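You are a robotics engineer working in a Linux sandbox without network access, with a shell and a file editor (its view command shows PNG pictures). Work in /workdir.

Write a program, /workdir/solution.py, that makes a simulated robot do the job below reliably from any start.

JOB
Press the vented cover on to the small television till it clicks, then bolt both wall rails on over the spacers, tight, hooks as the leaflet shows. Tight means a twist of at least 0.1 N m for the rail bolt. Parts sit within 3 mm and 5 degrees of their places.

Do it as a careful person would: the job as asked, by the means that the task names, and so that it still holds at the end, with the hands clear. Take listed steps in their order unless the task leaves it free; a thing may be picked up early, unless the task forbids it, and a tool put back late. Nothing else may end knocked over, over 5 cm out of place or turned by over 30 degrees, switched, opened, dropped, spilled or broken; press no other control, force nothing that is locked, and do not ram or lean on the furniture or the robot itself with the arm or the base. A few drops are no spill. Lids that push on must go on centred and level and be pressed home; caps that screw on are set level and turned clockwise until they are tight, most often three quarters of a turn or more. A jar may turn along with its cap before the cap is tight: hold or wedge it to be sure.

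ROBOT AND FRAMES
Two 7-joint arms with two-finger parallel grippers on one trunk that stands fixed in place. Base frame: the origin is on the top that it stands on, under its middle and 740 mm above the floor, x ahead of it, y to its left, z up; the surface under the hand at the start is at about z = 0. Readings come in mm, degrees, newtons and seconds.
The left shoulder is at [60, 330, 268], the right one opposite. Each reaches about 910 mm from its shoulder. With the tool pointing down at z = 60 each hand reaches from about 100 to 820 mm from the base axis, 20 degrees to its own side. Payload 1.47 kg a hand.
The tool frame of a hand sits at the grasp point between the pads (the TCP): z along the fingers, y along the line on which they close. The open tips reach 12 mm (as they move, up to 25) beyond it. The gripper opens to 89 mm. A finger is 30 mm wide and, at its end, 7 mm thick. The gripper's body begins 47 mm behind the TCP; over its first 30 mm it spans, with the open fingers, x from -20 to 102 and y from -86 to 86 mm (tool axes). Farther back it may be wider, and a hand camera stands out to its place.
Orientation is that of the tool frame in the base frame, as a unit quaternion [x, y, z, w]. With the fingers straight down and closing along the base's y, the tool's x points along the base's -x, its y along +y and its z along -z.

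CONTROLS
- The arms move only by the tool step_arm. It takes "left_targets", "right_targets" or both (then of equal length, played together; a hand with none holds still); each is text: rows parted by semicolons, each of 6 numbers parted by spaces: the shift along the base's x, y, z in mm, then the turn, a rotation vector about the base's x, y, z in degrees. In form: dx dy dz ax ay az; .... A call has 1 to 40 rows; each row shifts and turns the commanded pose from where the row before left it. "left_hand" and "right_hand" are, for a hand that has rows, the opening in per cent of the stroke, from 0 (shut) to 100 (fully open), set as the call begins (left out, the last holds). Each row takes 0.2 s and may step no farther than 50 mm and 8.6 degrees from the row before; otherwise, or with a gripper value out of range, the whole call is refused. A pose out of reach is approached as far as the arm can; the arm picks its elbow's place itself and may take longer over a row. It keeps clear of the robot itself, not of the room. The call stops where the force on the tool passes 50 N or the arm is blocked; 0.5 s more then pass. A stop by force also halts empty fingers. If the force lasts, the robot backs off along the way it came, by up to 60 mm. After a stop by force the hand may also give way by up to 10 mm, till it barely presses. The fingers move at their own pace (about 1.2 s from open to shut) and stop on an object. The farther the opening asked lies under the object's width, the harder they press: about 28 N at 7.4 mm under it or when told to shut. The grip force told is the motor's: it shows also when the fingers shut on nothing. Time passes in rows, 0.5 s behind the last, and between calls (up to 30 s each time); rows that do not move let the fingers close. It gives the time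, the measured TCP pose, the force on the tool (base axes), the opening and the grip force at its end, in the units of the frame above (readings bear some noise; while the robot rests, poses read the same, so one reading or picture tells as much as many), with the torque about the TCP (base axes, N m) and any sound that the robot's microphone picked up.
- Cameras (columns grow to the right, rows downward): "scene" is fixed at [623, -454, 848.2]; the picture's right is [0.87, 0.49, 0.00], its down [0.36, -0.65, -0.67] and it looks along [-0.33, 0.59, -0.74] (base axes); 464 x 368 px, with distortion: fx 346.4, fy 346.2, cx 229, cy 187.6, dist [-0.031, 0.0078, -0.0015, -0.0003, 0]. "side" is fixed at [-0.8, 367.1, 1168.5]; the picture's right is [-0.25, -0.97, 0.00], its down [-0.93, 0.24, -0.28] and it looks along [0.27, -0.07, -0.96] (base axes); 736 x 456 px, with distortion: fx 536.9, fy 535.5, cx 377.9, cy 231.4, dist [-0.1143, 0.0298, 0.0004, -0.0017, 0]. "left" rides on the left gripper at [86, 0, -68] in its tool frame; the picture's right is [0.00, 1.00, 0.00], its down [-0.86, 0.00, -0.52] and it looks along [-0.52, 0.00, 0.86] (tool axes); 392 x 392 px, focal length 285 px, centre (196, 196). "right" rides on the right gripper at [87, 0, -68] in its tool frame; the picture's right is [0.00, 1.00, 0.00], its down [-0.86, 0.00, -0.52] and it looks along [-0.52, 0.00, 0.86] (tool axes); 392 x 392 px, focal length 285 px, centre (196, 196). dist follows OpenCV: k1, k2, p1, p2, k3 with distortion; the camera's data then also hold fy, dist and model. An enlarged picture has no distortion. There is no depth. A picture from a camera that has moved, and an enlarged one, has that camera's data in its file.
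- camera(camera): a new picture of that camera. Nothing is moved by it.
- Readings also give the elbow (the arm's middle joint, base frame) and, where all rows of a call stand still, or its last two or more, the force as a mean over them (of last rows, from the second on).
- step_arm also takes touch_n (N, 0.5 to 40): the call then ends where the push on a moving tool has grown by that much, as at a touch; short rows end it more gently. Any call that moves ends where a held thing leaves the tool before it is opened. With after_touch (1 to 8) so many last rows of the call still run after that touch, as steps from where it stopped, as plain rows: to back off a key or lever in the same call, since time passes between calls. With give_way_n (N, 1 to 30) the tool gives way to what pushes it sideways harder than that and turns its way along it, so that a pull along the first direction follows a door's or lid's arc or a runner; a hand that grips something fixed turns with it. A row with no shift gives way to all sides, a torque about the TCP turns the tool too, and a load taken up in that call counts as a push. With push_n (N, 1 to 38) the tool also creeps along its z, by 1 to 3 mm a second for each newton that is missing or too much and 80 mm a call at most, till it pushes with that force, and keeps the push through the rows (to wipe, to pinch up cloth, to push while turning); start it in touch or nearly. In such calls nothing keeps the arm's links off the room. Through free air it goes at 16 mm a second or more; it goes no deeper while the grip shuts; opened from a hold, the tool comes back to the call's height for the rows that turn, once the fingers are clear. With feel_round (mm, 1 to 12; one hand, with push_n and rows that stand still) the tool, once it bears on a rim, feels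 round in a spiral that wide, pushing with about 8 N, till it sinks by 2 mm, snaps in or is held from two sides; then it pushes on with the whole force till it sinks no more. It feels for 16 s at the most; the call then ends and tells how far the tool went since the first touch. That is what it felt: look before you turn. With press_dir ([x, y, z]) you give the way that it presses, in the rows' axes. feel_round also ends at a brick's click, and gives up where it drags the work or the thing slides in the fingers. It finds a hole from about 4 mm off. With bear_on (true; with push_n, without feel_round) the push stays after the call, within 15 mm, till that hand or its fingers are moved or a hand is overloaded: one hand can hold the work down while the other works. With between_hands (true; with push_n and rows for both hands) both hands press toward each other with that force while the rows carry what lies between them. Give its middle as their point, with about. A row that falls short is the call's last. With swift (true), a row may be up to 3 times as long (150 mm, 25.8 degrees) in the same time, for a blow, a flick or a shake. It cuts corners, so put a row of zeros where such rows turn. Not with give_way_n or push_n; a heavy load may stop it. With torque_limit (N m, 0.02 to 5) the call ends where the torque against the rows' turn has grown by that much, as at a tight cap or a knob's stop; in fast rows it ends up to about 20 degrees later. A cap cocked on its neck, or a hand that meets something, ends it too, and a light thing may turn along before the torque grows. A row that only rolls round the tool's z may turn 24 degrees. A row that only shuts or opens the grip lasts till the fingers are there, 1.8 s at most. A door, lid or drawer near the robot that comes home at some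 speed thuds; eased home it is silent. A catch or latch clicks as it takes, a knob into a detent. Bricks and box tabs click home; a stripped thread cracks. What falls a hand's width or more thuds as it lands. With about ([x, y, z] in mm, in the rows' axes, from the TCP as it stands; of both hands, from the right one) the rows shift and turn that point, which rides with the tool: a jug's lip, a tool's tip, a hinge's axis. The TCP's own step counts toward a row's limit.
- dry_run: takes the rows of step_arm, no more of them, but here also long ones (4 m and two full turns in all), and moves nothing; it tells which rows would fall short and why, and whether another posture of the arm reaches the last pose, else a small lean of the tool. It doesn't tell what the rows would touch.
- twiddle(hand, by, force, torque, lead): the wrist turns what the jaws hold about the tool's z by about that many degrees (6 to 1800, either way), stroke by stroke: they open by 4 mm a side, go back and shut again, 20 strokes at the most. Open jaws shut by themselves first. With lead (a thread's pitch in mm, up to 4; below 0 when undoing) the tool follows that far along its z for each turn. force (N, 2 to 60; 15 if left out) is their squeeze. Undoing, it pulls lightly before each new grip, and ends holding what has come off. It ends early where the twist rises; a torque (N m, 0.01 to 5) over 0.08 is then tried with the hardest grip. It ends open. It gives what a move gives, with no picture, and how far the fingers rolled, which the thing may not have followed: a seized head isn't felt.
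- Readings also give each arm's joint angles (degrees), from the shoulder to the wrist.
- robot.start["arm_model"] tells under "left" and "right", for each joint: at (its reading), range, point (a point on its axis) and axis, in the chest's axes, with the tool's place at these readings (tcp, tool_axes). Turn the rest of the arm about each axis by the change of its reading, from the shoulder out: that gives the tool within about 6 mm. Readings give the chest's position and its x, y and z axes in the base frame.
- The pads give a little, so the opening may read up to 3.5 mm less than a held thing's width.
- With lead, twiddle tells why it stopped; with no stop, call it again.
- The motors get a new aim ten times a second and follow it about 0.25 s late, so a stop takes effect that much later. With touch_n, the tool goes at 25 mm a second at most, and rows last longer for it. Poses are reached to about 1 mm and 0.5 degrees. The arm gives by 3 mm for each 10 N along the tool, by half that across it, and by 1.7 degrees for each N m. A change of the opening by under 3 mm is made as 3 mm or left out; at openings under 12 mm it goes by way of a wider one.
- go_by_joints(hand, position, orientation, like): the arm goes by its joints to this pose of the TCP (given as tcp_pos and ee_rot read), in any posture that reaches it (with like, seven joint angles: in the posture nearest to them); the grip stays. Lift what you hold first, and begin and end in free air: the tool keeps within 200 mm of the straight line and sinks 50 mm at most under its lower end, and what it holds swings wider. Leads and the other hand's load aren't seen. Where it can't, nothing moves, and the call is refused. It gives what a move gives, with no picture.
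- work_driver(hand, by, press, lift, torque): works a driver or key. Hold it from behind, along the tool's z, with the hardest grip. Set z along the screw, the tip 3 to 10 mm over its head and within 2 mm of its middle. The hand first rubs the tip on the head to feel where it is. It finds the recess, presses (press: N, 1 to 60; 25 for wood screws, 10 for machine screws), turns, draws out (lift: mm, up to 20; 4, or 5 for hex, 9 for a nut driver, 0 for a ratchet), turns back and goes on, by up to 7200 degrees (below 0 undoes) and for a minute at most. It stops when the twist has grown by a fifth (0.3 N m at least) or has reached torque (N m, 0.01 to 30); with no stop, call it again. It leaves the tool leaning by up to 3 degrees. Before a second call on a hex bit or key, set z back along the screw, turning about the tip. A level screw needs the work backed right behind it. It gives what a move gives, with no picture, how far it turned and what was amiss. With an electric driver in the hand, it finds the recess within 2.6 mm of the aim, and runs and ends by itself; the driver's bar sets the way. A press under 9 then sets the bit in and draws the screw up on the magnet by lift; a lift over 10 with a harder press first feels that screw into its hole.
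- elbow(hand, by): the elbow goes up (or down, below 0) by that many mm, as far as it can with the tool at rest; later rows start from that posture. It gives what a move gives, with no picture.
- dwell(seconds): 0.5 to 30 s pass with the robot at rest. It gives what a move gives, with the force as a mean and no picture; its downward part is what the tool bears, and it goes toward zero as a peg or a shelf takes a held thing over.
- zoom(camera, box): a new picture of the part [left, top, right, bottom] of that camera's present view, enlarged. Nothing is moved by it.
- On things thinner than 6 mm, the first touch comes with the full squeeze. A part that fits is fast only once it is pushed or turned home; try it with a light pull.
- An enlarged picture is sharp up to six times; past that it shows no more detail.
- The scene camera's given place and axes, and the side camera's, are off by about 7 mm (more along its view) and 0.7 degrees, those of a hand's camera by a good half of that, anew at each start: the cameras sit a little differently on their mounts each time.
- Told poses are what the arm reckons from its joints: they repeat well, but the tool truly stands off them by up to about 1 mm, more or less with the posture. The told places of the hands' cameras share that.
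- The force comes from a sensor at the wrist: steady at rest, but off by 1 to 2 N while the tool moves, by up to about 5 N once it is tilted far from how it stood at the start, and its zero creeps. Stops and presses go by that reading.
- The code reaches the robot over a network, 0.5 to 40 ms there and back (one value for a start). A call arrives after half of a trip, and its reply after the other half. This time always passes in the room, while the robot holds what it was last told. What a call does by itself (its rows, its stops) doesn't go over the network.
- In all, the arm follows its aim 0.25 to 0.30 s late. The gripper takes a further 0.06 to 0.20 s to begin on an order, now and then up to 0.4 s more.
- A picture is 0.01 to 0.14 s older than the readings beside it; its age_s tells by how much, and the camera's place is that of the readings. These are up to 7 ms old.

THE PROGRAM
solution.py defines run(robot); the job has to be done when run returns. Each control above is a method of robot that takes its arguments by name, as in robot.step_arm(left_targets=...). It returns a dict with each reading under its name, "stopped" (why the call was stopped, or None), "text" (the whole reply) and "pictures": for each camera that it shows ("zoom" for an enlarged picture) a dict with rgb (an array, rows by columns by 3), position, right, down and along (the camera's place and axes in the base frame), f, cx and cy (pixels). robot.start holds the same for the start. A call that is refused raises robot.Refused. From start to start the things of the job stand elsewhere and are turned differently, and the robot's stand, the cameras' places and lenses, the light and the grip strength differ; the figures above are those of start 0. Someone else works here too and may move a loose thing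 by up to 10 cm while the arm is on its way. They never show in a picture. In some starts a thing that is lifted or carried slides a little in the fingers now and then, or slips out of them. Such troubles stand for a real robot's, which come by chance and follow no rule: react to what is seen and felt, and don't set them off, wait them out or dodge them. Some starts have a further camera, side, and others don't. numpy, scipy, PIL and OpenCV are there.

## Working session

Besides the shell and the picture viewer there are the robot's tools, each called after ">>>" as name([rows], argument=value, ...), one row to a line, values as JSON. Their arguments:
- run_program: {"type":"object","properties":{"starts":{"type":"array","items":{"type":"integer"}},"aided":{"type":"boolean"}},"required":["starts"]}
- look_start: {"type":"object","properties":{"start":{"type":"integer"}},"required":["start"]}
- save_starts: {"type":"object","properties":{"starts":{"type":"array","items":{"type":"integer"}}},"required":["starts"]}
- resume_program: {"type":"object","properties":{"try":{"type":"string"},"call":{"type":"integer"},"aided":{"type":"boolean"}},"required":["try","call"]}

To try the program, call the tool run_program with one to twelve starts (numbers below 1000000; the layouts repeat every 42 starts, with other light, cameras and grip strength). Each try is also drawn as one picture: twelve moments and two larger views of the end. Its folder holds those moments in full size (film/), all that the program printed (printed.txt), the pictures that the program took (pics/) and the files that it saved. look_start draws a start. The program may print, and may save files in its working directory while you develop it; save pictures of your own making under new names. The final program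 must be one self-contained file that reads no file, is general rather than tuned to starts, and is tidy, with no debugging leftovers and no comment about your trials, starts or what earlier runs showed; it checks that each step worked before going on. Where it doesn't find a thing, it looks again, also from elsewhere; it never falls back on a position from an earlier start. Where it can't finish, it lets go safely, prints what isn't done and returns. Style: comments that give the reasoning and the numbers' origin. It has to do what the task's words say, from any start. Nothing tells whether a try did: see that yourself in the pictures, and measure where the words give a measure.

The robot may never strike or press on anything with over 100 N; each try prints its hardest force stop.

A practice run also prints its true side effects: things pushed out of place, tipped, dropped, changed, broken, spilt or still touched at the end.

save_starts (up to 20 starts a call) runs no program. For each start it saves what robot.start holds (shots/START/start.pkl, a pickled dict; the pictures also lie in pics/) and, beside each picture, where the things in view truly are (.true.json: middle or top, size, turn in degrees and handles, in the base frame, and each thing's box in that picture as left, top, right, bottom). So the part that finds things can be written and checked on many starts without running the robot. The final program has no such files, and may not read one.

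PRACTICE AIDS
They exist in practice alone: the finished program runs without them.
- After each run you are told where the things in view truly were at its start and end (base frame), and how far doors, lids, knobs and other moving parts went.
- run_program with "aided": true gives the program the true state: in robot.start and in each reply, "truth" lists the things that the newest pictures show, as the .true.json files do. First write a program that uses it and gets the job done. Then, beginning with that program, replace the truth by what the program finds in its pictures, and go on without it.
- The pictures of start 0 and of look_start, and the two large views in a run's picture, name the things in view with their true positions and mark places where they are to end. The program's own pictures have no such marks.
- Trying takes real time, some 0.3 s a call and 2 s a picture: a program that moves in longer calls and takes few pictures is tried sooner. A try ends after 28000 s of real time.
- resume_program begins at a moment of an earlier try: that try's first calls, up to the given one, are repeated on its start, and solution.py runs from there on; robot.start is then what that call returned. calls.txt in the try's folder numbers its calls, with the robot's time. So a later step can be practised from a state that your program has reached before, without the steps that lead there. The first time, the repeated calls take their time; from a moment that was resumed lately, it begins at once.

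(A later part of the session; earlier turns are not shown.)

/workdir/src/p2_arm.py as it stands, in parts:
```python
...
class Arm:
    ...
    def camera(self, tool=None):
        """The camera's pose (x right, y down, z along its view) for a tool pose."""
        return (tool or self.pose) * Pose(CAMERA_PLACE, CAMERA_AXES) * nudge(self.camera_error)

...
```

```bash
cd /workdir; cat src/p3_vis.py
```

```text
# --------------------------------------------------------------------------------------- vision

PICTURE = 392           # a hand camera's width and height in pixels,
FOCAL = 284.6           # and its nominal focal length; each picture tells its own


@dataclass
class Shot:
    """A picture, with the poses of the tool and of the calibrated camera when it was taken."""

    rgb: np.ndarray
    f: float
    centre: np.ndarray
    tool: Pose
    camera: Pose
    opening: float

    def project(self, points):
        v = (points - self.camera.p) @ self.camera.R
        return self.f * v[..., :2] / np.maximum(v[..., 2:], 1e-3) + self.centre

    def on_plane(self, pixels, z):
        """Where the rays through these pixels meet the level plane at height z."""
        flat = (np.asarray(pixels, float) - self.centre) / self.f
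        rays = np.concatenate([flat, np.ones_like(flat[..., :1])], -1) @ self.camera.R.T
        return self.camera.p + rays * ((z - self.camera.p[2]) / np.minimum(rays[..., 2:], -1e-3))

    def pixel_size(self, points):
        return norm(points - self.camera.p) / self.f

    def shows(self, points, border=3):
        pixels = self.project(points)
        return ((pixels > border) & (pixels < len(self.rgb) - 1 - border)).all(-1)

    def is_behind_finger(self, point):
        fingers, ray = hand_balls(self.opening)[:40], point - self.camera.p
        return (norm(np.cross(self.tool(fingers[:, :3]) - self.camera.p, ray / norm(ray))) < fingers[:, 3] + 4).any()

    def sample(self, pixels, image=None):
        """The picture's values at these pixels, NaN outside it."""
        image = self.rgb if image is None else image
        return cv2.remap(image, np.clip(pixels, -9, 9999).astype(np.float32), None, cv2.INTER_LINEAR,
                         borderValue=(np.nan,) * 3)

    def showing(self, image):
        """The same view with a one-channel image in place of its colours."""
        return replace(self, rgb=np.dstack([image] * 3).astype(np.float32))

    def plan(self, frame, half, cell, image=None):
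        """The level plane of `frame` as seen from straight above, and each cell's place."""
        steps = np.arange(-half, half + cell / 2, cell)
        places = frame(np.stack(np.meshgrid(steps, steps, [0.0], indexing="ij"), -1)[:, :, 0])
        return self.sample(self.project(places), image), places


# An outline is an array of edge points: place, tangent and polarity. Tangents run anticlockwise
# round a patch that is lighter (+1) or darker (-1) than its surroundings, or just different (0).

def circle(radius, centre, polarity, count=40, arc=(0, 360)):
    a = np.radians(np.linspace(*arc, count, endpoint=False))
    c, s = np.cos(a), np.sin(a)
    return np.c_[radius * np.c_[c, s, 0 * a] + centre, -s, c, 0 * a, np.full(count, polarity)]


def line(start, end, polarity, count=12):
    along = np.subtract(end, start) / norm(np.subtract(end, start))
    return np.c_[np.linspace(start, end, count), np.tile([*along, polarity], (count, 1))]


def oblong(x, half_x, half_y, z, polarity, spacing=3.0):
    """The sides of a rectangle on the x axis, without its corners, which may be rounded."""
    corners = np.array([(x + i * half_x, j * half_y, z) for i, j in ((1, -1), (1, 1), (-1, 1), (-1, -1))])
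    return np.concatenate([line(0.8 * a + 0.2 * b, 0.2 * a + 0.8 * b, polarity, int(0.6 * norm(b - a) / spacing) + 2)
                           for a, b in zip(corners, np.roll(corners, -1, 0))])


def moved(outline, pose):
    return np.c_[pose(outline[:, :3]), outline[:, 3:6] @ pose.R.T, outline[:, 6]]


def pierced(outline, eye, depth):
    """The rim of a hole as seen from `eye`: where its wall shows, the lower edge bounds the view."""
    inward = np.cross(UP, outline[:, 3:6])
    outline = outline.copy()
    outline[:, 2] -= depth * (((eye - outline[:, :3]) * inward).sum(-1) > 0)
    return outline


def normals_in(shot, points, tangents):
    """Pixels of outline points and the outward normals there."""
    pixels = shot.project(points)
    along = shot.project(points + 0.1 * tangents) - pixels
    return pixels, along[..., ::-1] * [-1, 1] / (norm(along)[..., None] + 1e-9)


def contrast(shot, image, pixels, across, polarity):
    """The step in an image from outside to inside, zero where the picture ends."""
    step = shot.sample(pixels - across, image) - shot.sample(pixels + across, image)
    return np.nan_to_num(np.where(polarity == 0, norm(step) / 1.7, polarity * step.mean(-1)))


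def search(views, start, spans, grain):
    """Try all shifts and turns within `spans`, `grain` mm apart, for the clearest edges."""
    steps = grain * np.repeat([1, np.degrees(1 / norm(views[0][1][:, :3]).max())], 3)
    moves = np.column_stack(grid(*(np.linspace(-span, span, 2 * int(np.ceil(span / step)) + 1)
                                   for span, step in zip(spans, steps))))
    scores = -0.03 * norm(moves / np.maximum(spans, 1e-9))
    for shot, outline in views:
        band = max(1.5, 0.8 * grain / shot.pixel_size(start.p))
        image = np.log(cv2.GaussianBlur(shot.rgb, (0, 0), band / 2) + 10)
        for some in np.array_split(np.arange(len(moves)), len(moves) // 3000 + 1):
            R = (start.R @ nudge(moves[some].T).R).mT
            points = outline[:, :3] @ R + start(moves[some, None, :3])
            pixels, normals = normals_in(shot, points, outline[:, 3:6] @ R)
            # Many faint edges count for more than a few glaring ones.
            edges = np.tanh(contrast(shot, image, pixels, band * normals, outline[:, 6]) / 0.2)
            scores[some] += edges.mean(1) / len(views)
    return moves[scores.argmax()]


def find_edges(shot, image, outline, reach):
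    """Look `reach` mm to both sides of each outline point for the clearest edge.

    Gives the pixels found, the normals there, and which points found an edge.
    """
    pixels, normals = normals_in(shot, outline[:, :3], outline[:, 3:6])
    offsets = np.maximum(reach / shot.pixel_size(outline[:, :3]), 2.5)[:, None] * np.linspace(-1, 1, 41)
    line_up = pixels[:, None] + offsets[..., None] * normals[:, None]
    step = contrast(shot, image, line_up, 1.5 * normals[:, None], outline[:, 6:])
    best = (step * (1 - 0.5 * np.linspace(-1, 1, 41) ** 2))[:, 1:-1].argmax(1) + 1
    rows = np.arange(len(best))
    before, peak, after = (step[rows, best + k] for k in (-1, 0, 1))
    between = np.clip(0.5 * (after - before) / np.maximum(2 * peak - before - after, 1e-6), -1, 1)
    found = pixels + (offsets[rows, best] + between * (offsets[:, 1] - offsets[:, 0]))[:, None] * normals
    return found, normals, peak > 2 + 0.04 * shot.sample(found[None], image)[0].mean(-1)    # over the grain


def fit_views(views, start, spans, grain):
    """Move the outlines of (shot, outline) pairs on to the pictures' edges, all as one body.

    Gives its pose and the share of points that agree. `spans` tells how far each of the shifts and
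    turns in the outline's own frame may be off. One more unknown takes up the blur, which makes
    light patches grow.
    """
    images = [cv2.GaussianBlur(shot.rgb, (0, 0), 1.0) for shot, _ in views]
    size = np.concatenate([shot.pixel_size(start(outline[:, :3])) for shot, outline in views])
    polarity = np.concatenate([outline[:, 6] for _, outline in views])
    scales = np.r_[spans, 0.15]
    free = scales > 0

    def unpack(x):
        full = np.zeros(7)
        full[free] = x * scales[free]
        return start * nudge(full), full[6]

    def misses(x):
        pose, growth = unpack(x)
        expected = np.concatenate([shot.project(pose(outline[:, :3])) for shot, outline in views])
        return ((expected - pixels) * normals).sum(-1) * size + growth * polarity

    x = np.r_[search(views, start, spans, grain), 0][free] / scales[free]
    for reach in grain * np.array([1.5, 0.9, 0.6]):
        edges = [find_edges(shot, image, moved(outline, unpack(x)[0]), reach)
                 for (shot, outline), image in zip(views, images)]
        pixels, normals, clear = map(np.concatenate, zip(*edges))
        scale = max(reach / 4, size.mean())
        x = least_squares(lambda x: np.r_[misses(x)[clear] / scale, x], x, loss="cauchy", max_nfev=12).x
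    pose = unpack(x)[0]
    agree = clear & (abs(misses(x)) < np.maximum(0.35 * grain, 1.2 * size))
    in_view = sum(shot.shows(pose(outline[:, :3])).sum() for shot, outline in views)
    return pose, float(agree.sum() / max(in_view, len(agree) / 2))


def fit(shot, outline, start, spans, grain):
    return fit_views([(shot, outline)], start, spans, grain)


def radii(half, cell):
    steps = np.arange(-half, half + cell / 2, cell)
    return np.hypot(steps[:, None], steps)


def mean_over(image, mask):
    return cv2.filter2D(image, -1, mask.astype(np.float32) / mask.sum(), borderType=cv2.BORDER_REPLICATE)


def ring_scores(shot, frame, half, inner, outer, cell=0.7):
    """For each place round `frame`: how much lighter a ring is there than its middle and its rim.

    A mere hole has no `outer` radius, and a light spot no `inner` one.
    """
    view, places = shot.plan(frame, half, cell)
    light = np.log(np.nan_to_num(view @ [1, 1, -1], nan=60.0).clip(0) + 10)    # brass counts as light
    edge = outer or inner + 3
    r = radii(cell * np.ceil((edge + 3) / cell), cell)
    ring = mean_over(light, (r > inner + 0.5) & (r < edge - 0.5))
    scores = [ring - mean_over(light, r < inner - 0.5)] if inner else []
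    if outer:       # each quarter of the rim has to be darker, as it is not along a mere edge
        rim, offsets = (r > outer + 0.5) & (r < outer + 3), np.indices(r.shape) - len(r) // 2
        quarters = [mean_over(light, rim & (sign * along > abs(across)))
                    for along, across in (offsets, offsets[::-1]) for sign in (-1, 1)]
        scores.append(2 * ring - np.max(quarters, 0) - np.mean(quarters, 0))
    return np.min(scores, 0), places


def find_ring(shot, place, inner, outer, reach):
    """The exact middle of such a ring within `reach` of a place, or None."""
    scores, places = ring_scores(shot, Pose(place), reach + 12, inner, outer, 0.35)
    scores[norm(places - place) > reach] = -1
    start = Pose(places.reshape(-1, 3)[scores.argmax()])
    # The light spot is a bolt's head, and its 1 mm chamfer may be lit or dark.
    outlines = [circle(inner, 0, -1)] if inner else [circle(outer - 1, 0, 1), circle(outer, -UP, 1)]
    pose, agreement = max((fit(shot, outline, start, [1.5, 1.5, 0, 0, 0, 0], 0.5) for outline in outlines),
                          key=lambda result: result[1])
    note("  ring", round(agreement, 2), round(scores.max(), 2))
    return pose.p if agreement > 0.45 and scores.max() > 0.1 else None


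def find_slot(shot, start):
    """The middles of a rail's slot and of the faint bore of the spacer under it, or None."""
    rim = pierced(oblong(0, 6, 3.5, 2, 1, 0.6), start.inverse()(shot.camera.p), 2)
    slot, slot_agrees = fit(shot, rim, start, [6, 4, 0, 0, 0, 0], 0.6)
    # The slot is hardly wider than the bore, of which only the two ends are sure to show.
    ends = np.r_[circle(3.2, 0, -1, 14, (-50, 57)), circle(3.2, 0, -1, 14, (130, 237))]
    bore, bore_agrees = fit(shot, ends, slot, [3.6, 1.6, 0, 0, 0, 0], 0.4)
    note("  slot", round(slot_agrees, 2), round(bore_agrees, 2), ((slot.p - bore.p) @ start.R)[:2].round(1))
    return (slot.p, bore.p) if slot_agrees > 0.55 and bore_agrees > 0.4 else None


def find_square(maps, places, yaws):
    """The best four scores, one from each map, that lie as the bosses do; gives their frame and mean."""
    cell = norm(places[1, 0] - places[0, 0])
    ahead = bearing(places[1, 0] - places[0, 0])
    maps = [ndimage.maximum_filter(np.clip(scores, 0, 0.6), 3) + 0.05 * scores for scores in maps]
    best = (-np.inf, None)
    for yaw in yaws:
        offsets = np.round(BOSSES @ spin(UP, yaw).T / cell).astype(int)[:, :2]
        total = sum(ndimage.shift(scores, -offset, order=0) for scores, offset in zip(maps, offsets)) / 4
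        at = np.unravel_index(total.argmax(), total.shape)
        if total[at] > best[0]:
            best = (total[at], level(*places[at], ahead + yaw))
    return best[1], best[0]


def find_board(shot):
    """The middle of the green circuit board in the set's open bay, or None."""
    view, places = shot.plan(level(350, 0, 45), 420, 3)
    red, green, blue = np.moveaxis(np.nan_to_num(view), -1, 0)
    share = ndimage.uniform_filter(((green > 1.2 * red + 3) & (green > blue)).astype(float), 27)
    if share.max() < 0.25:      # it is 62 by 125 mm and fills over half of this 81 mm window
        return None
    patches = ndimage.label(share > 0.6 * share.max())[0]
    return places[patches == patches.flat[share.argmax()]].mean(0)


BOSS = np.r_[circle(8.25, 0, 1), circle(2.6, 0, -1, 20)]


def calibrate(sightings, tv):
    """Fit the camera's mounting error and the bosses' place to (shot, boss, pixel) sightings."""
    def misses(x):
        bosses = (tv * level(x[6], x[7], BOSS_TOP + x[8], x[9]))(BOSSES)
        errors = []
        for shot, boss, pixel in sightings:
            shot.camera = shot.tool * Pose(CAMERA_PLACE, CAMERA_AXES) * nudge(x)
            errors.append((shot.project(bosses[boss]) - pixel) * shot.pixel_size(bosses[boss]))
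        # The mount is said to be off by about 4 mm, most along the view, and by 0.4 degrees.
        return np.r_[np.ravel(errors), 0.2 * x[:6] / [3, 3, 6, 0.4, 0.4, 0.4], 0.2 * x[8] / 0.3]

    result = least_squares(misses, np.zeros(10), loss="soft_l1", f_scale=0.3)
    x = result.x
    return x[:6], tv * level(x[6], x[7], 0, x[9]), float(np.sqrt(np.mean(result.fun**2)))
```

```bash
cd /workdir; cat > /tmp/m.py <<'E'
import sys,glob,os,cv2,numpy as np
run,a,b=sys.argv[1],int(sys.argv[2]),int(sys.argv[3]); cols=int(sys.argv[4]) if len(sys.argv)>4 else 6; S=int(sys.argv[5]) if len(sys.argv)>5 else 250
fs=[f for f in sorted(glob.glob(run+'/pics/*.png')) if a<=int(os.path.basename(f)[:3])<=b]
ims=[]
for f in fs:
    im=cv2.resize(cv2.imread(f),(S,S),interpolation=cv2.INTER_AREA)
    im=(255*(im/255.)**0.7).astype(np.uint8)
    cv2.putText(im,os.path.basename(f)[:3],(3,15),0,0.5,(0,255,255),1); ims.append(im)
while len(ims)%cols: ims.append(np.zeros_like(ims[0]))
cv2.imwrite('v/a.png',np.vstack([np.hstack(ims[i:i+cols]) for i in range(0,len(ims),cols)]))
E
python3 /tmp/m.py runs/039_start301 256 425 9 190
```

```text
(no output)
```

View /workdir/v/a.png

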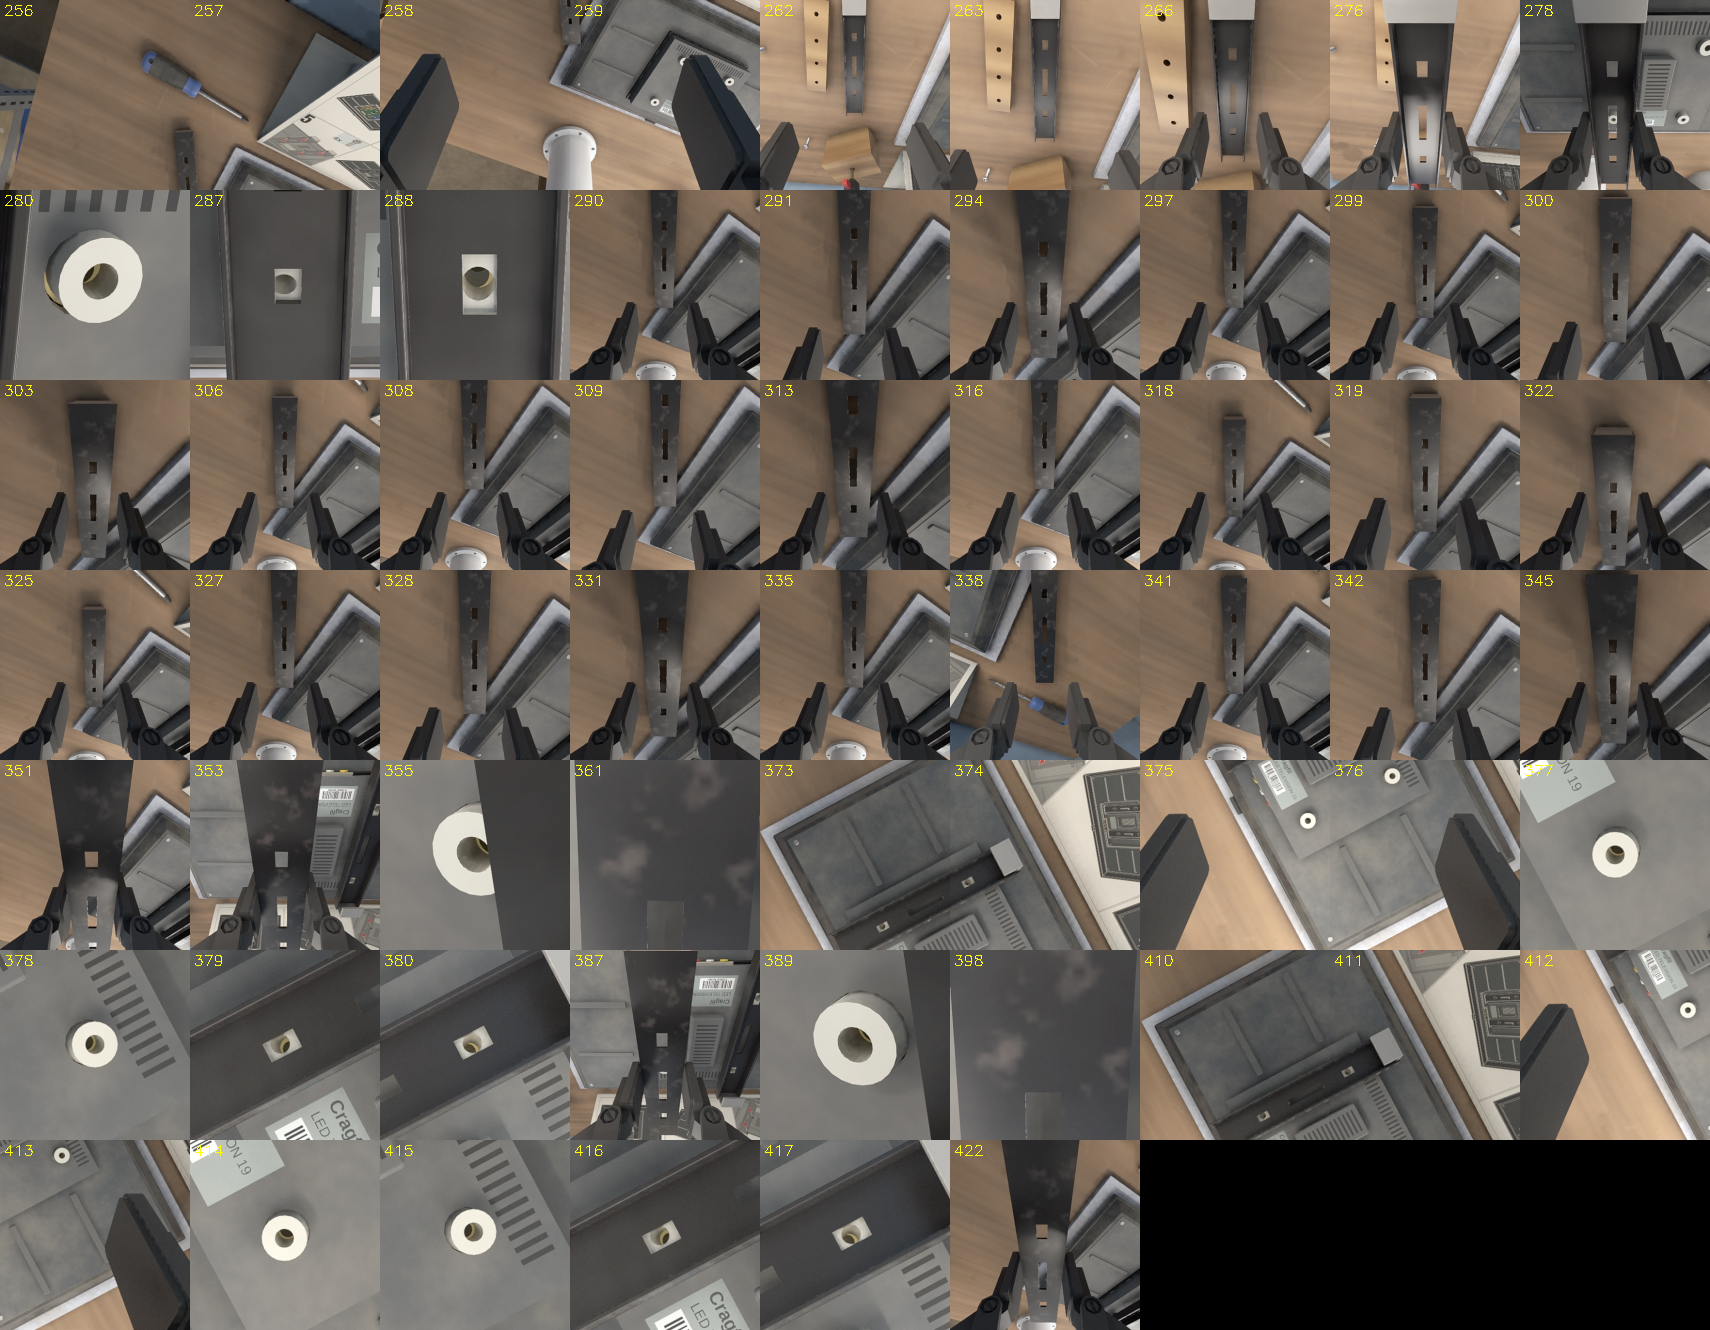

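```bash
cd /workdir; sed -n 170,228p runs/039_start301/calls.txt | awk '{printf "%s:%s:%s ", $1,$2,$4}'; ls runs/039_start301/film; python3 /tmp/m.py runs/039_start301 205 262 7 230; cat runs/039_start301/pics/245_zoom.json 2>/dev/null | head -30
```

```text
170:201.8:step_arm 171:202.8:step_arm 172:203.7:step_arm 173:204.7:step_arm 174:208.2:step_arm 175:209.3:step_arm 176:210.7:step_arm 177:210.7:zoom 178:212.7:go_by_joints 179:212.7:zoom 180:214.1:zoom 181:214.1:dry_run 182:215.6:step_arm 183:215.7:zoom 184:216.7:step_arm 185:217.6:step_arm 186:218.6:step_arm 187:219.5:step_arm 188:220.5:step_arm 189:222.8:step_arm 190:224.2:step_arm 191:225.9:step_arm 192:226.0:zoom 193:228.4:go_by_joints 194:228.5:zoom 195:230.4:step_arm 196:230.5:zoom 197:231.6:step_arm 198:232.8:step_arm 199:236.5:step_arm 200:238.2:step_arm 201:239.6:step_arm 202:241.5:go_by_joints 203:243.5:step_arm 204:243.5:zoom 205:243.6:zoom 206:243.6:zoom 207:243.6:zoom 208:247.4:go_by_joints 209:247.4:zoom 210:247.5:zoom 211:247.5:zoom 212:247.6:zoom 213:249.9:go_by_joints 214:249.9:zoom 215:249.9:zoom 216:250.0:zoom 217:250.0:zoom 218:251.7:go_by_joints 219:251.7:zoom 220:251.8:zoom 221:251.8:zoom 222:251.8:zoom 223:284.2:go_by_joints 224:284.3:zoom 225:284.3:zoom 226:284.4:zoom 227:284.4:zoom 228:290.1:go_by_joints 00_0s.png
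01_22s.png
02_50s.png
03_68s.png
04_96s.png
05_123s.png
06_159s.png
07_196s.png
08_247s.png
09_320s.png
10_394s.png
11_468s.png
{"position": [510.8, 308.8, 317.8], "right": [0.2854, -0.9584, -0.004], "down": [-0.82, -0.2463, 0.5167], "along": [-0.4961, -0.1441, -0.8562], "f": 569.1, "cx": 392.0, "cy": 392.0, "age_s": 0.039}
```

View /workdir/v/a.png

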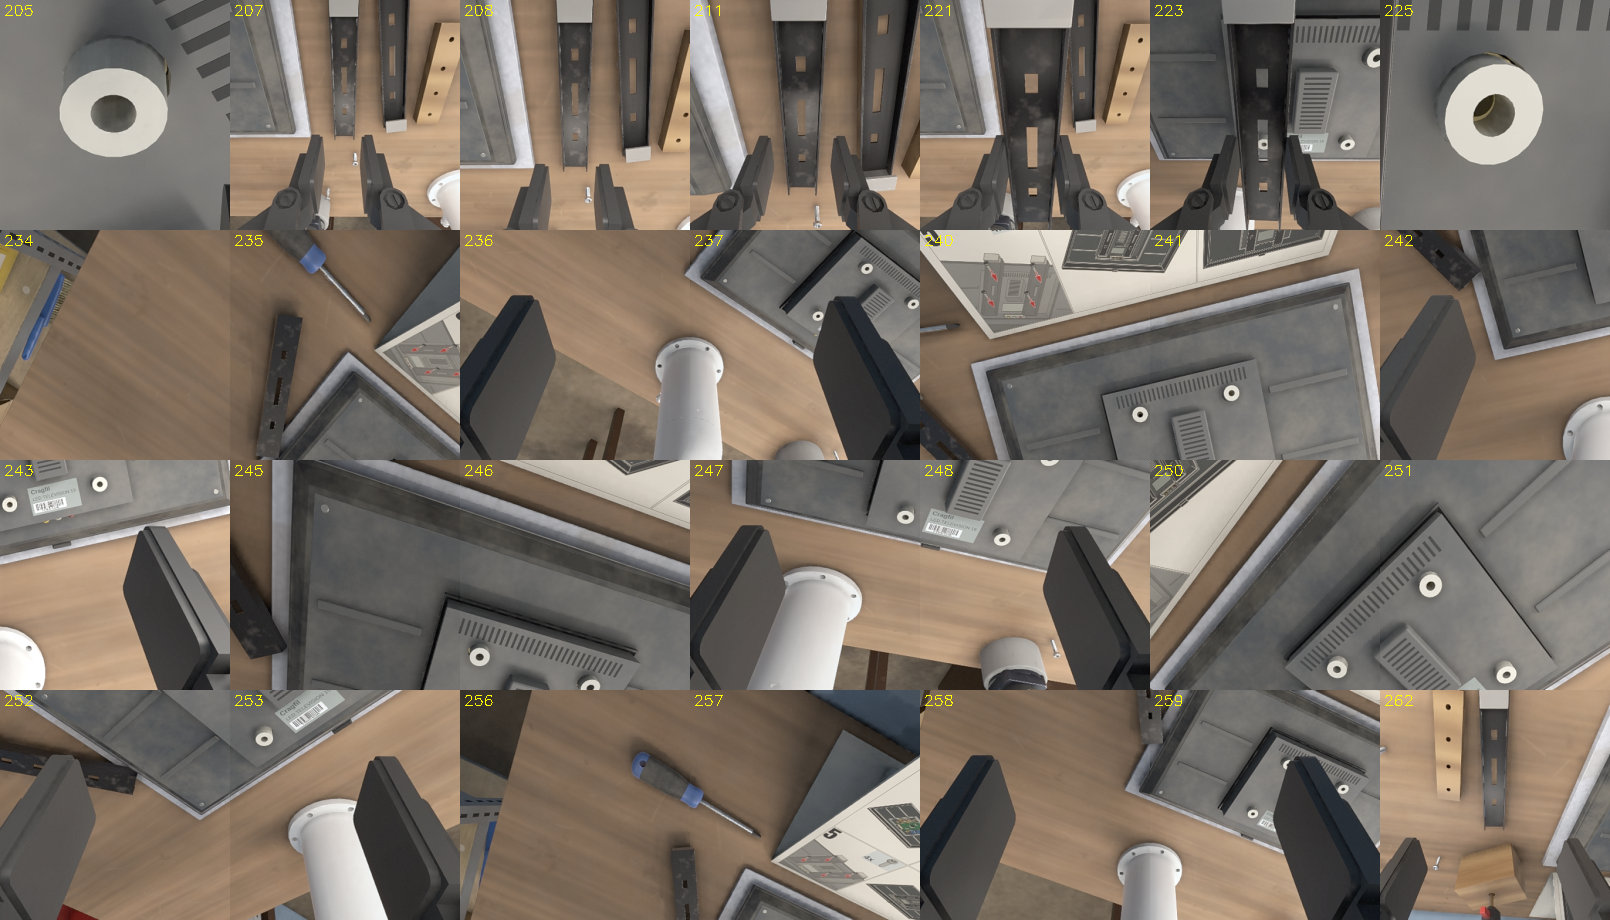

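```bash
cd /workdir; cat > solution.py <<'E'
def run(robot):
    print(robot.start["text"])
    for t in robot.start.get("truth", []):
        if "rail" in t.get("name", ""): print(t)
    r = robot.camera(camera="right")
    r = robot.camera(camera="scene")
    for t in r.get("truth", []):
        if "wall" in t.get("name", ""): print(t)
E
cat runs/039_start301/calls.txt | sed -n 190,203p; ls runs/039_start301/pics | grep png | sed -n 95,110p
```

```text
190 224.2 s step_arm
191 225.9 s step_arm
192 226.0 s zoom
193 228.4 s go_by_joints
194 228.5 s zoom
195 230.4 s step_arm
196 230.5 s zoom
197 231.6 s step_arm
198 232.8 s step_arm
199 236.5 s step_arm
200 238.2 s step_arm
201 239.6 s step_arm
202 241.5 s go_by_joints
203 243.5 s step_arm
263_zoom.png
266_zoom.png
276_zoom.png
278_zoom.png
280_zoom.png
287_zoom.png
288_zoom.png
290_zoom.png
291_zoom.png
294_zoom.png
297_zoom.png
299_zoom.png
300_zoom.png
303_zoom.png
306_zoom.png
308_zoom.png
```

>>> resume_program(try="039_start301", call=199, aided=true)

```text
start 301: the program ran to its end; ended at 237 s after 2 calls; force stops 0; side effects: wt rail0 is still touched; picture: runs/040_start301/film.png
truly, at the start (base frame, mm): rail spacer middle [307.0, 701.0, 7.0], turned -52.0 degrees; rail spacer middle [390.0, 476.0, 7.0], turned -38.0 degrees; rail spacer middle [400.0, 595.0, 7.0], turned -77.0 degrees; rail spacer middle [458.0, 568.0, 7.0], turned -77.0 degrees; short wall rail middle [306.0, -89.0, 13.0], turned -91.0 degrees; short wall rail middle [332.0, -154.0, 13.0], turned 98.0 degrees; vented cover middle [177.0, 546.0, 19.0], turned 83.0 degrees; rail bolt middle [57.0, -49.0, 13.0], turned -158.0 degrees; rail bolt middle [527.0, -238.0, 13.0], turned -45.0 degrees; rail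 bolt middle [163.0, -106.0, 13.0], turned -130.0 degrees; rail bolt middle [322.0, -304.0, 13.0], turned -133.0 degrees; electric cross screwdriver middle [522.0, -131.0, 159.0], turned -60.0 degrees; way bar (green end pushed in: it drives in; red: o middle [518.0, -134.0, 108.0], slid to 5.0 (shut -5.0, open 5.0); electric cross screwdriver shaft middle [523.0, -131.0, 55.0], turned to 0.0 degrees (shut 0.0, open 360.0); tool block middle [523.0, -131.0, 35.0], turned -60.0 degrees; leaflet middle [631.0, 210.0, 133.0], turned -90.0 degrees
truly, at the end (base frame, mm): rail spacer middle [300.0, 160.0, 62.0], turned -136.0 degrees; rail spacer middle [401.0, 259.0, 62.0], turned -53.0 degrees; rail spacer middle [300.0, 261.0, 62.0], turned -62.0 degrees; rail spacer middle [400.0, 160.0, 62.0], turned 153.0 degrees; short wall rail middle [351.0, 277.0, 84.0], turned -90.0 degrees; short wall rail middle [332.0, -154.0, 13.0], turned 98.0 degrees; vented cover middle [350.0, 210.0, 56.0], turned -90.0 degrees; rail bolt middle [57.0, -49.0, 13.0], turned -158.0 degrees; rail bolt middle [527.0, -238.0, 13.0], turned -45.0 degrees; rail bolt middle [163.0, -106.0, 13.0], turned -130.0 degrees; rail bolt middle [322.0, -304.0, 13.0], turned -133.0 degrees; small television middle [357.0, 210.0, 33.0], turned -90.0 degrees; leaflet middle [631.0, 210.0, 133.0], turned -90.0 degrees; cross screwdriver middle [566.0, 552.0, 15.0], turned -94.0 degrees; way bar (green end pushed in: it drives in; red: o middle [518.0, -134.0, 108.0], slid to 5.0 (shut -5.0, open 5.0); electric cross screwdriver middle [522.0, -131.0, 159.0], turned -60.0 degrees
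truly, parts that move: way bar (green end pushed in: it drives in; red: o slides from -5 (shut) to 5 (open) mm: 5 at the start, 5 to 5 on the way, 5 at the end; electric cross screwdriver shaft turns from 0 (shut) to 360 (open) degrees: 0 at the start, 0 to 0 on the way, 0 at the end
3, 0.001]
left_ft_force: [0.3, 0.1, -1.3]
left_wrist_torque: [-0.05, 0.05, -0.03]
left_opening: 2.1
left_finger_force: 24.1
left_joint angles: [12.6, -24.8, 1.5, 164.2, -0.1, 37.3, 14.2]
left_elbow: [-13.9, 345.0, 556.1]
right_tcp_pos: [124.9, -572.1, 449.7]
right_ee_rot: [0.794, -0.608, -0.001, 0.0]
right_ft_force: [-0.5, 0.0, 0.0]
right_wrist_torque: [0.0, -0.07, 0.01]
right_opening: 88.9
right_finger_force: 0.0
right_joint angles: [-74.3, -37.3, -0.3, 112.3, -0.3, 105.1, 0.2]
right_elbow: [23.0, -198.9, 532.8]
left joints allow a turn about the tool's z of: [240.0, -200.0]
chest position: [0.0, -0.1, 267.9]
chest axes: [[1.0, 0.0, 0.0], [0.0, 1.0, 0.0], [0.0, 0.0, 1.0]]
stopped in row 16 (left hand): the force on the tool changed by as much as was asked; the commanded pose now lies on the row's line, as far along as the tool got
{'name': 'rail spacer', 'centre': [300.0, 160.0, 62.0], 'size': [16.0, 16.0, 14.0], 'yaw': -136.0, 'tilt': 0, 'foot_top_z': [55.0, 69.0]}
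{'name': 'rail spacer', 'centre': [401.0, 259.0, 62.0], 'size': [16.0, 16.0, 14.0], 'yaw': -53.0, 'tilt': 0, 'foot_top_z': [55.0, 69.0]}
{'name': 'rail spacer', 'centre': [300.0, 261.0, 62.0], 'size': [16.0, 16.0, 14.0], 'yaw': -62.0, 'tilt': 0, 'foot_top_z': [55.0, 69.0]}
{'name': 'rail spacer', 'centre': [400.0, 160.0, 62.0], 'size': [16.0, 16.0, 14.0], 'yaw': 153.0, 'tilt': 0, 'foot_top_z': [55.0, 69.0]}
{'name': 'short wall rail', 'centre': [351.0, 277.0, 84.0], 'size': [34.0, 200.0, 26.0], 'yaw': -90.0, 'tilt': 2, 'foot_top_z': [70.0, 98.0]}
{'name': 'short wall rail', 'centre': [332.0, -154.0, 13.0], 'size': [34.0, 200.0, 26.0], 'yaw': 98.0, 'tilt': 0, 'foot_top_z': [0.0, 26.0]}
{'name': 'rail bolt', 'centre': [57.0, -49.0, 13.0], 'size': [11.0, 11.0, 26.0], 'yaw': -158.0, 'tilt': 0, 'foot_top_z': [0.0, 26.0]}
{'name': 'rail bolt', 'centre': [527.0, -238.0, 13.0], 'size': [11.0, 11.0, 26.0], 'yaw': -45.0, 'tilt': 0, 'foot_top_z': [0.0, 26.0]}
{'name': 'rail bolt', 'centre': [163.0, -106.0, 13.0], 'size': [11.0, 11.0, 26.0], 'yaw': -130.0, 'tilt': 0, 'foot_top_z': [0.0, 26.0]}
{'name': 'rail bolt', 'centre': [322.0, -304.0, 13.0], 'size': [11.0, 11.0, 26.0], 'yaw': -133.0, 'tilt': 0, 'foot_top_z': [0.0, 26.0]}
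{'name': 'short wall rail', 'centre': [351.0, 277.0, 84.0], 'size': [34.0, 200.0, 26.0], 'yaw': -90.0, 'tilt': 2, 'foot_top_z': [70.0, 98.0]}
{'name': 'short wall rail', 'centre': [332.0, -154.0, 13.0], 'size': [34.0, 200.0, 26.0], 'yaw': 98.0, 'tilt': 0, 'foot_top_z': [0.0, 26.0]}
```

```bash
cd /workdir; cp final_1010.py solution.py; cat src/dev.py; for d in runs/0{2[5-9],3[0-8]}_*; do if [ -f $d/notes.txt ]; then grep -H "slipped\|left the\|leaves" $d/notes.txt | cut -c1-200; fi; done | grep -v "runs/029\|runs/033\|runs/034" | head -60
```

```text
# ===== development only: record every call for offline replay
import pickle, time, traceback
class Rec:
    def __init__(s, robot):
        s._r = robot; s.start = robot.start; s.Refused = robot.Refused; s.log = []
    def __getattr__(s, name):
        def call(**kw):
            try:
                r = getattr(s._r, name)(**kw)
            except s._r.Refused as e:
                s.log.append((name, kw, str(e))); raise
            keep = dict(r); keep['pictures'] = {k: dict(p, rgb=cv2.imencode('.png', p['rgb'])[1]) for k, p in r.get('pictures', {}).items()}
            s.log.append((name, kw, keep))
            return r
        return call
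_run = run
def run(robot):
    global REC
    REC = rec = Rec(robot); t0 = time.process_time()
    try:
        _run(rec)
    except Exception:
        print(traceback.format_exc()[-1500:])
    finally:
        pickle.dump((robot.start, rec.log), open('rec.pkl', 'wb'))
        print('calls', len(rec.log), 'cpu', round(time.process_time() - t0))
LOG = []
def note(*a):
    if 'REC' not in globals(): return LOG.append(a)
    open('notes.txt', 'a').write(' '.join(str(x) for x in (len(REC.log), *a)).replace('\n', ' ') + '\n')
    if str(a[0]).startswith('TROUBLE'): print(len(REC.log), *a)
NAMES = {'spacer': 'rail spacer', 'bolt': 'rail bolt', 'rail': 'short wall rail', 'cover': 'vented cover', 'driver': 'electric cross screwdriver'}
def peek(arm):
    """aided runs only: log the true pose of the held thing against the believed one"""
    if 'truth' not in REC.start: return
    if arm is None or arm.held is None:
        T = REC._r.camera(camera='scene')['truth']; T = T['things'] if isinstance(T, dict) else T
        note('truth', [(t['name'][-8:], t['centre'], t.get('yaw'), t.get('tilt')) for t in T]); return
    T = REC._r.camera(camera=arm.side)['truth']; T = T['things'] if isinstance(T, dict) else T
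    k = arm.held.kind; pose = arm.pose * arm.grip
    if k == 'driver': note('bolts', [[round(v) for v in t['centre']] for t in T if t['name'] == NAMES['bolt']])
    mid = pose([0, 0, {'spacer': 7, 'bolt': 13, 'rail': 13, 'cover': 19.5, 'driver': 153}[k]])
    c = [t for t in T if t['name'] == NAMES[k]]
    if not c: note('peek', k, 'unseen'); return
    t = min(c, key=lambda t: norm(t['centre'] - mid))
    note('peek', k, 'off(tool)', ((t['centre'] - mid) @ arm.pose.R).round(1), 'tilt', t.get('tilt'), round(pose.tilt, 1), 'yaw', round(wrap(t['yaw'] - pose.yaw, 90)) if k in ('rail', 'cover', 'driver') else '')
runs/025_start129/notes.txt:228 TROUBLE fit_rail (2, 3) the rail slipped out of the fingers
runs/025_start132/notes.txt:74 TROUBLE fit_cover () the cover slipped out of the fingers
runs/030_start188/notes.txt:299 TROUBLE fit_bolt (1,) the bolt slipped out of the fingers
runs/030_start190/notes.txt:137 TROUBLE fit_spacer (1,) the left arm was stopped: stopped (left hand): the held thing left the tool; the commanded pose is now the measured one
runs/030_start192/notes.txt:221 TROUBLE fit_rail (0, 1) the rail slipped out of the fingers
runs/030_start193/notes.txt:168 TROUBLE fit_spacer (2,) the left arm was stopped: stopped (left hand): the held thing left the tool; the commanded pose is now the measured one
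runs/031_start196/notes.txt:211 TROUBLE fit_rail (2, 3) the rail slipped out of the fingers
runs/032_start212/notes.txt:207 TROUBLE fit_rail (2, 3) the rail slipped out of the fingers
runs/032_start212/notes.txt:348 TROUBLE fit_rail (0, 1) the right arm was stopped: stopped (right hand): the held thing left the tool; the commanded pose is now the measured one
runs/032_start213/notes.txt:76 TROUBLE fit_cover () the right arm was stopped: stopped (right hand): the held thing left the tool; the commanded pose is now the measured one
runs/036_start273/notes.txt:345 TROUBLE fit_bolt (2,) the right arm was stopped: stopped (right hand): the held thing left the tool; the commanded pose is now the measured one
runs/037_start279/notes.txt:243 TROUBLE fit_rail (0, 1) the rail slipped out of the fingers
runs/037_start279/notes.txt:291 TROUBLE fit_bolt (0,) the right arm was stopped: stopped (right hand): the held thing left the tool; the commanded pose is now the measured one
runs/038_start288/notes.txt:256 TROUBLE fit_rail (0, 1) the rail slipped out of the fingers
```

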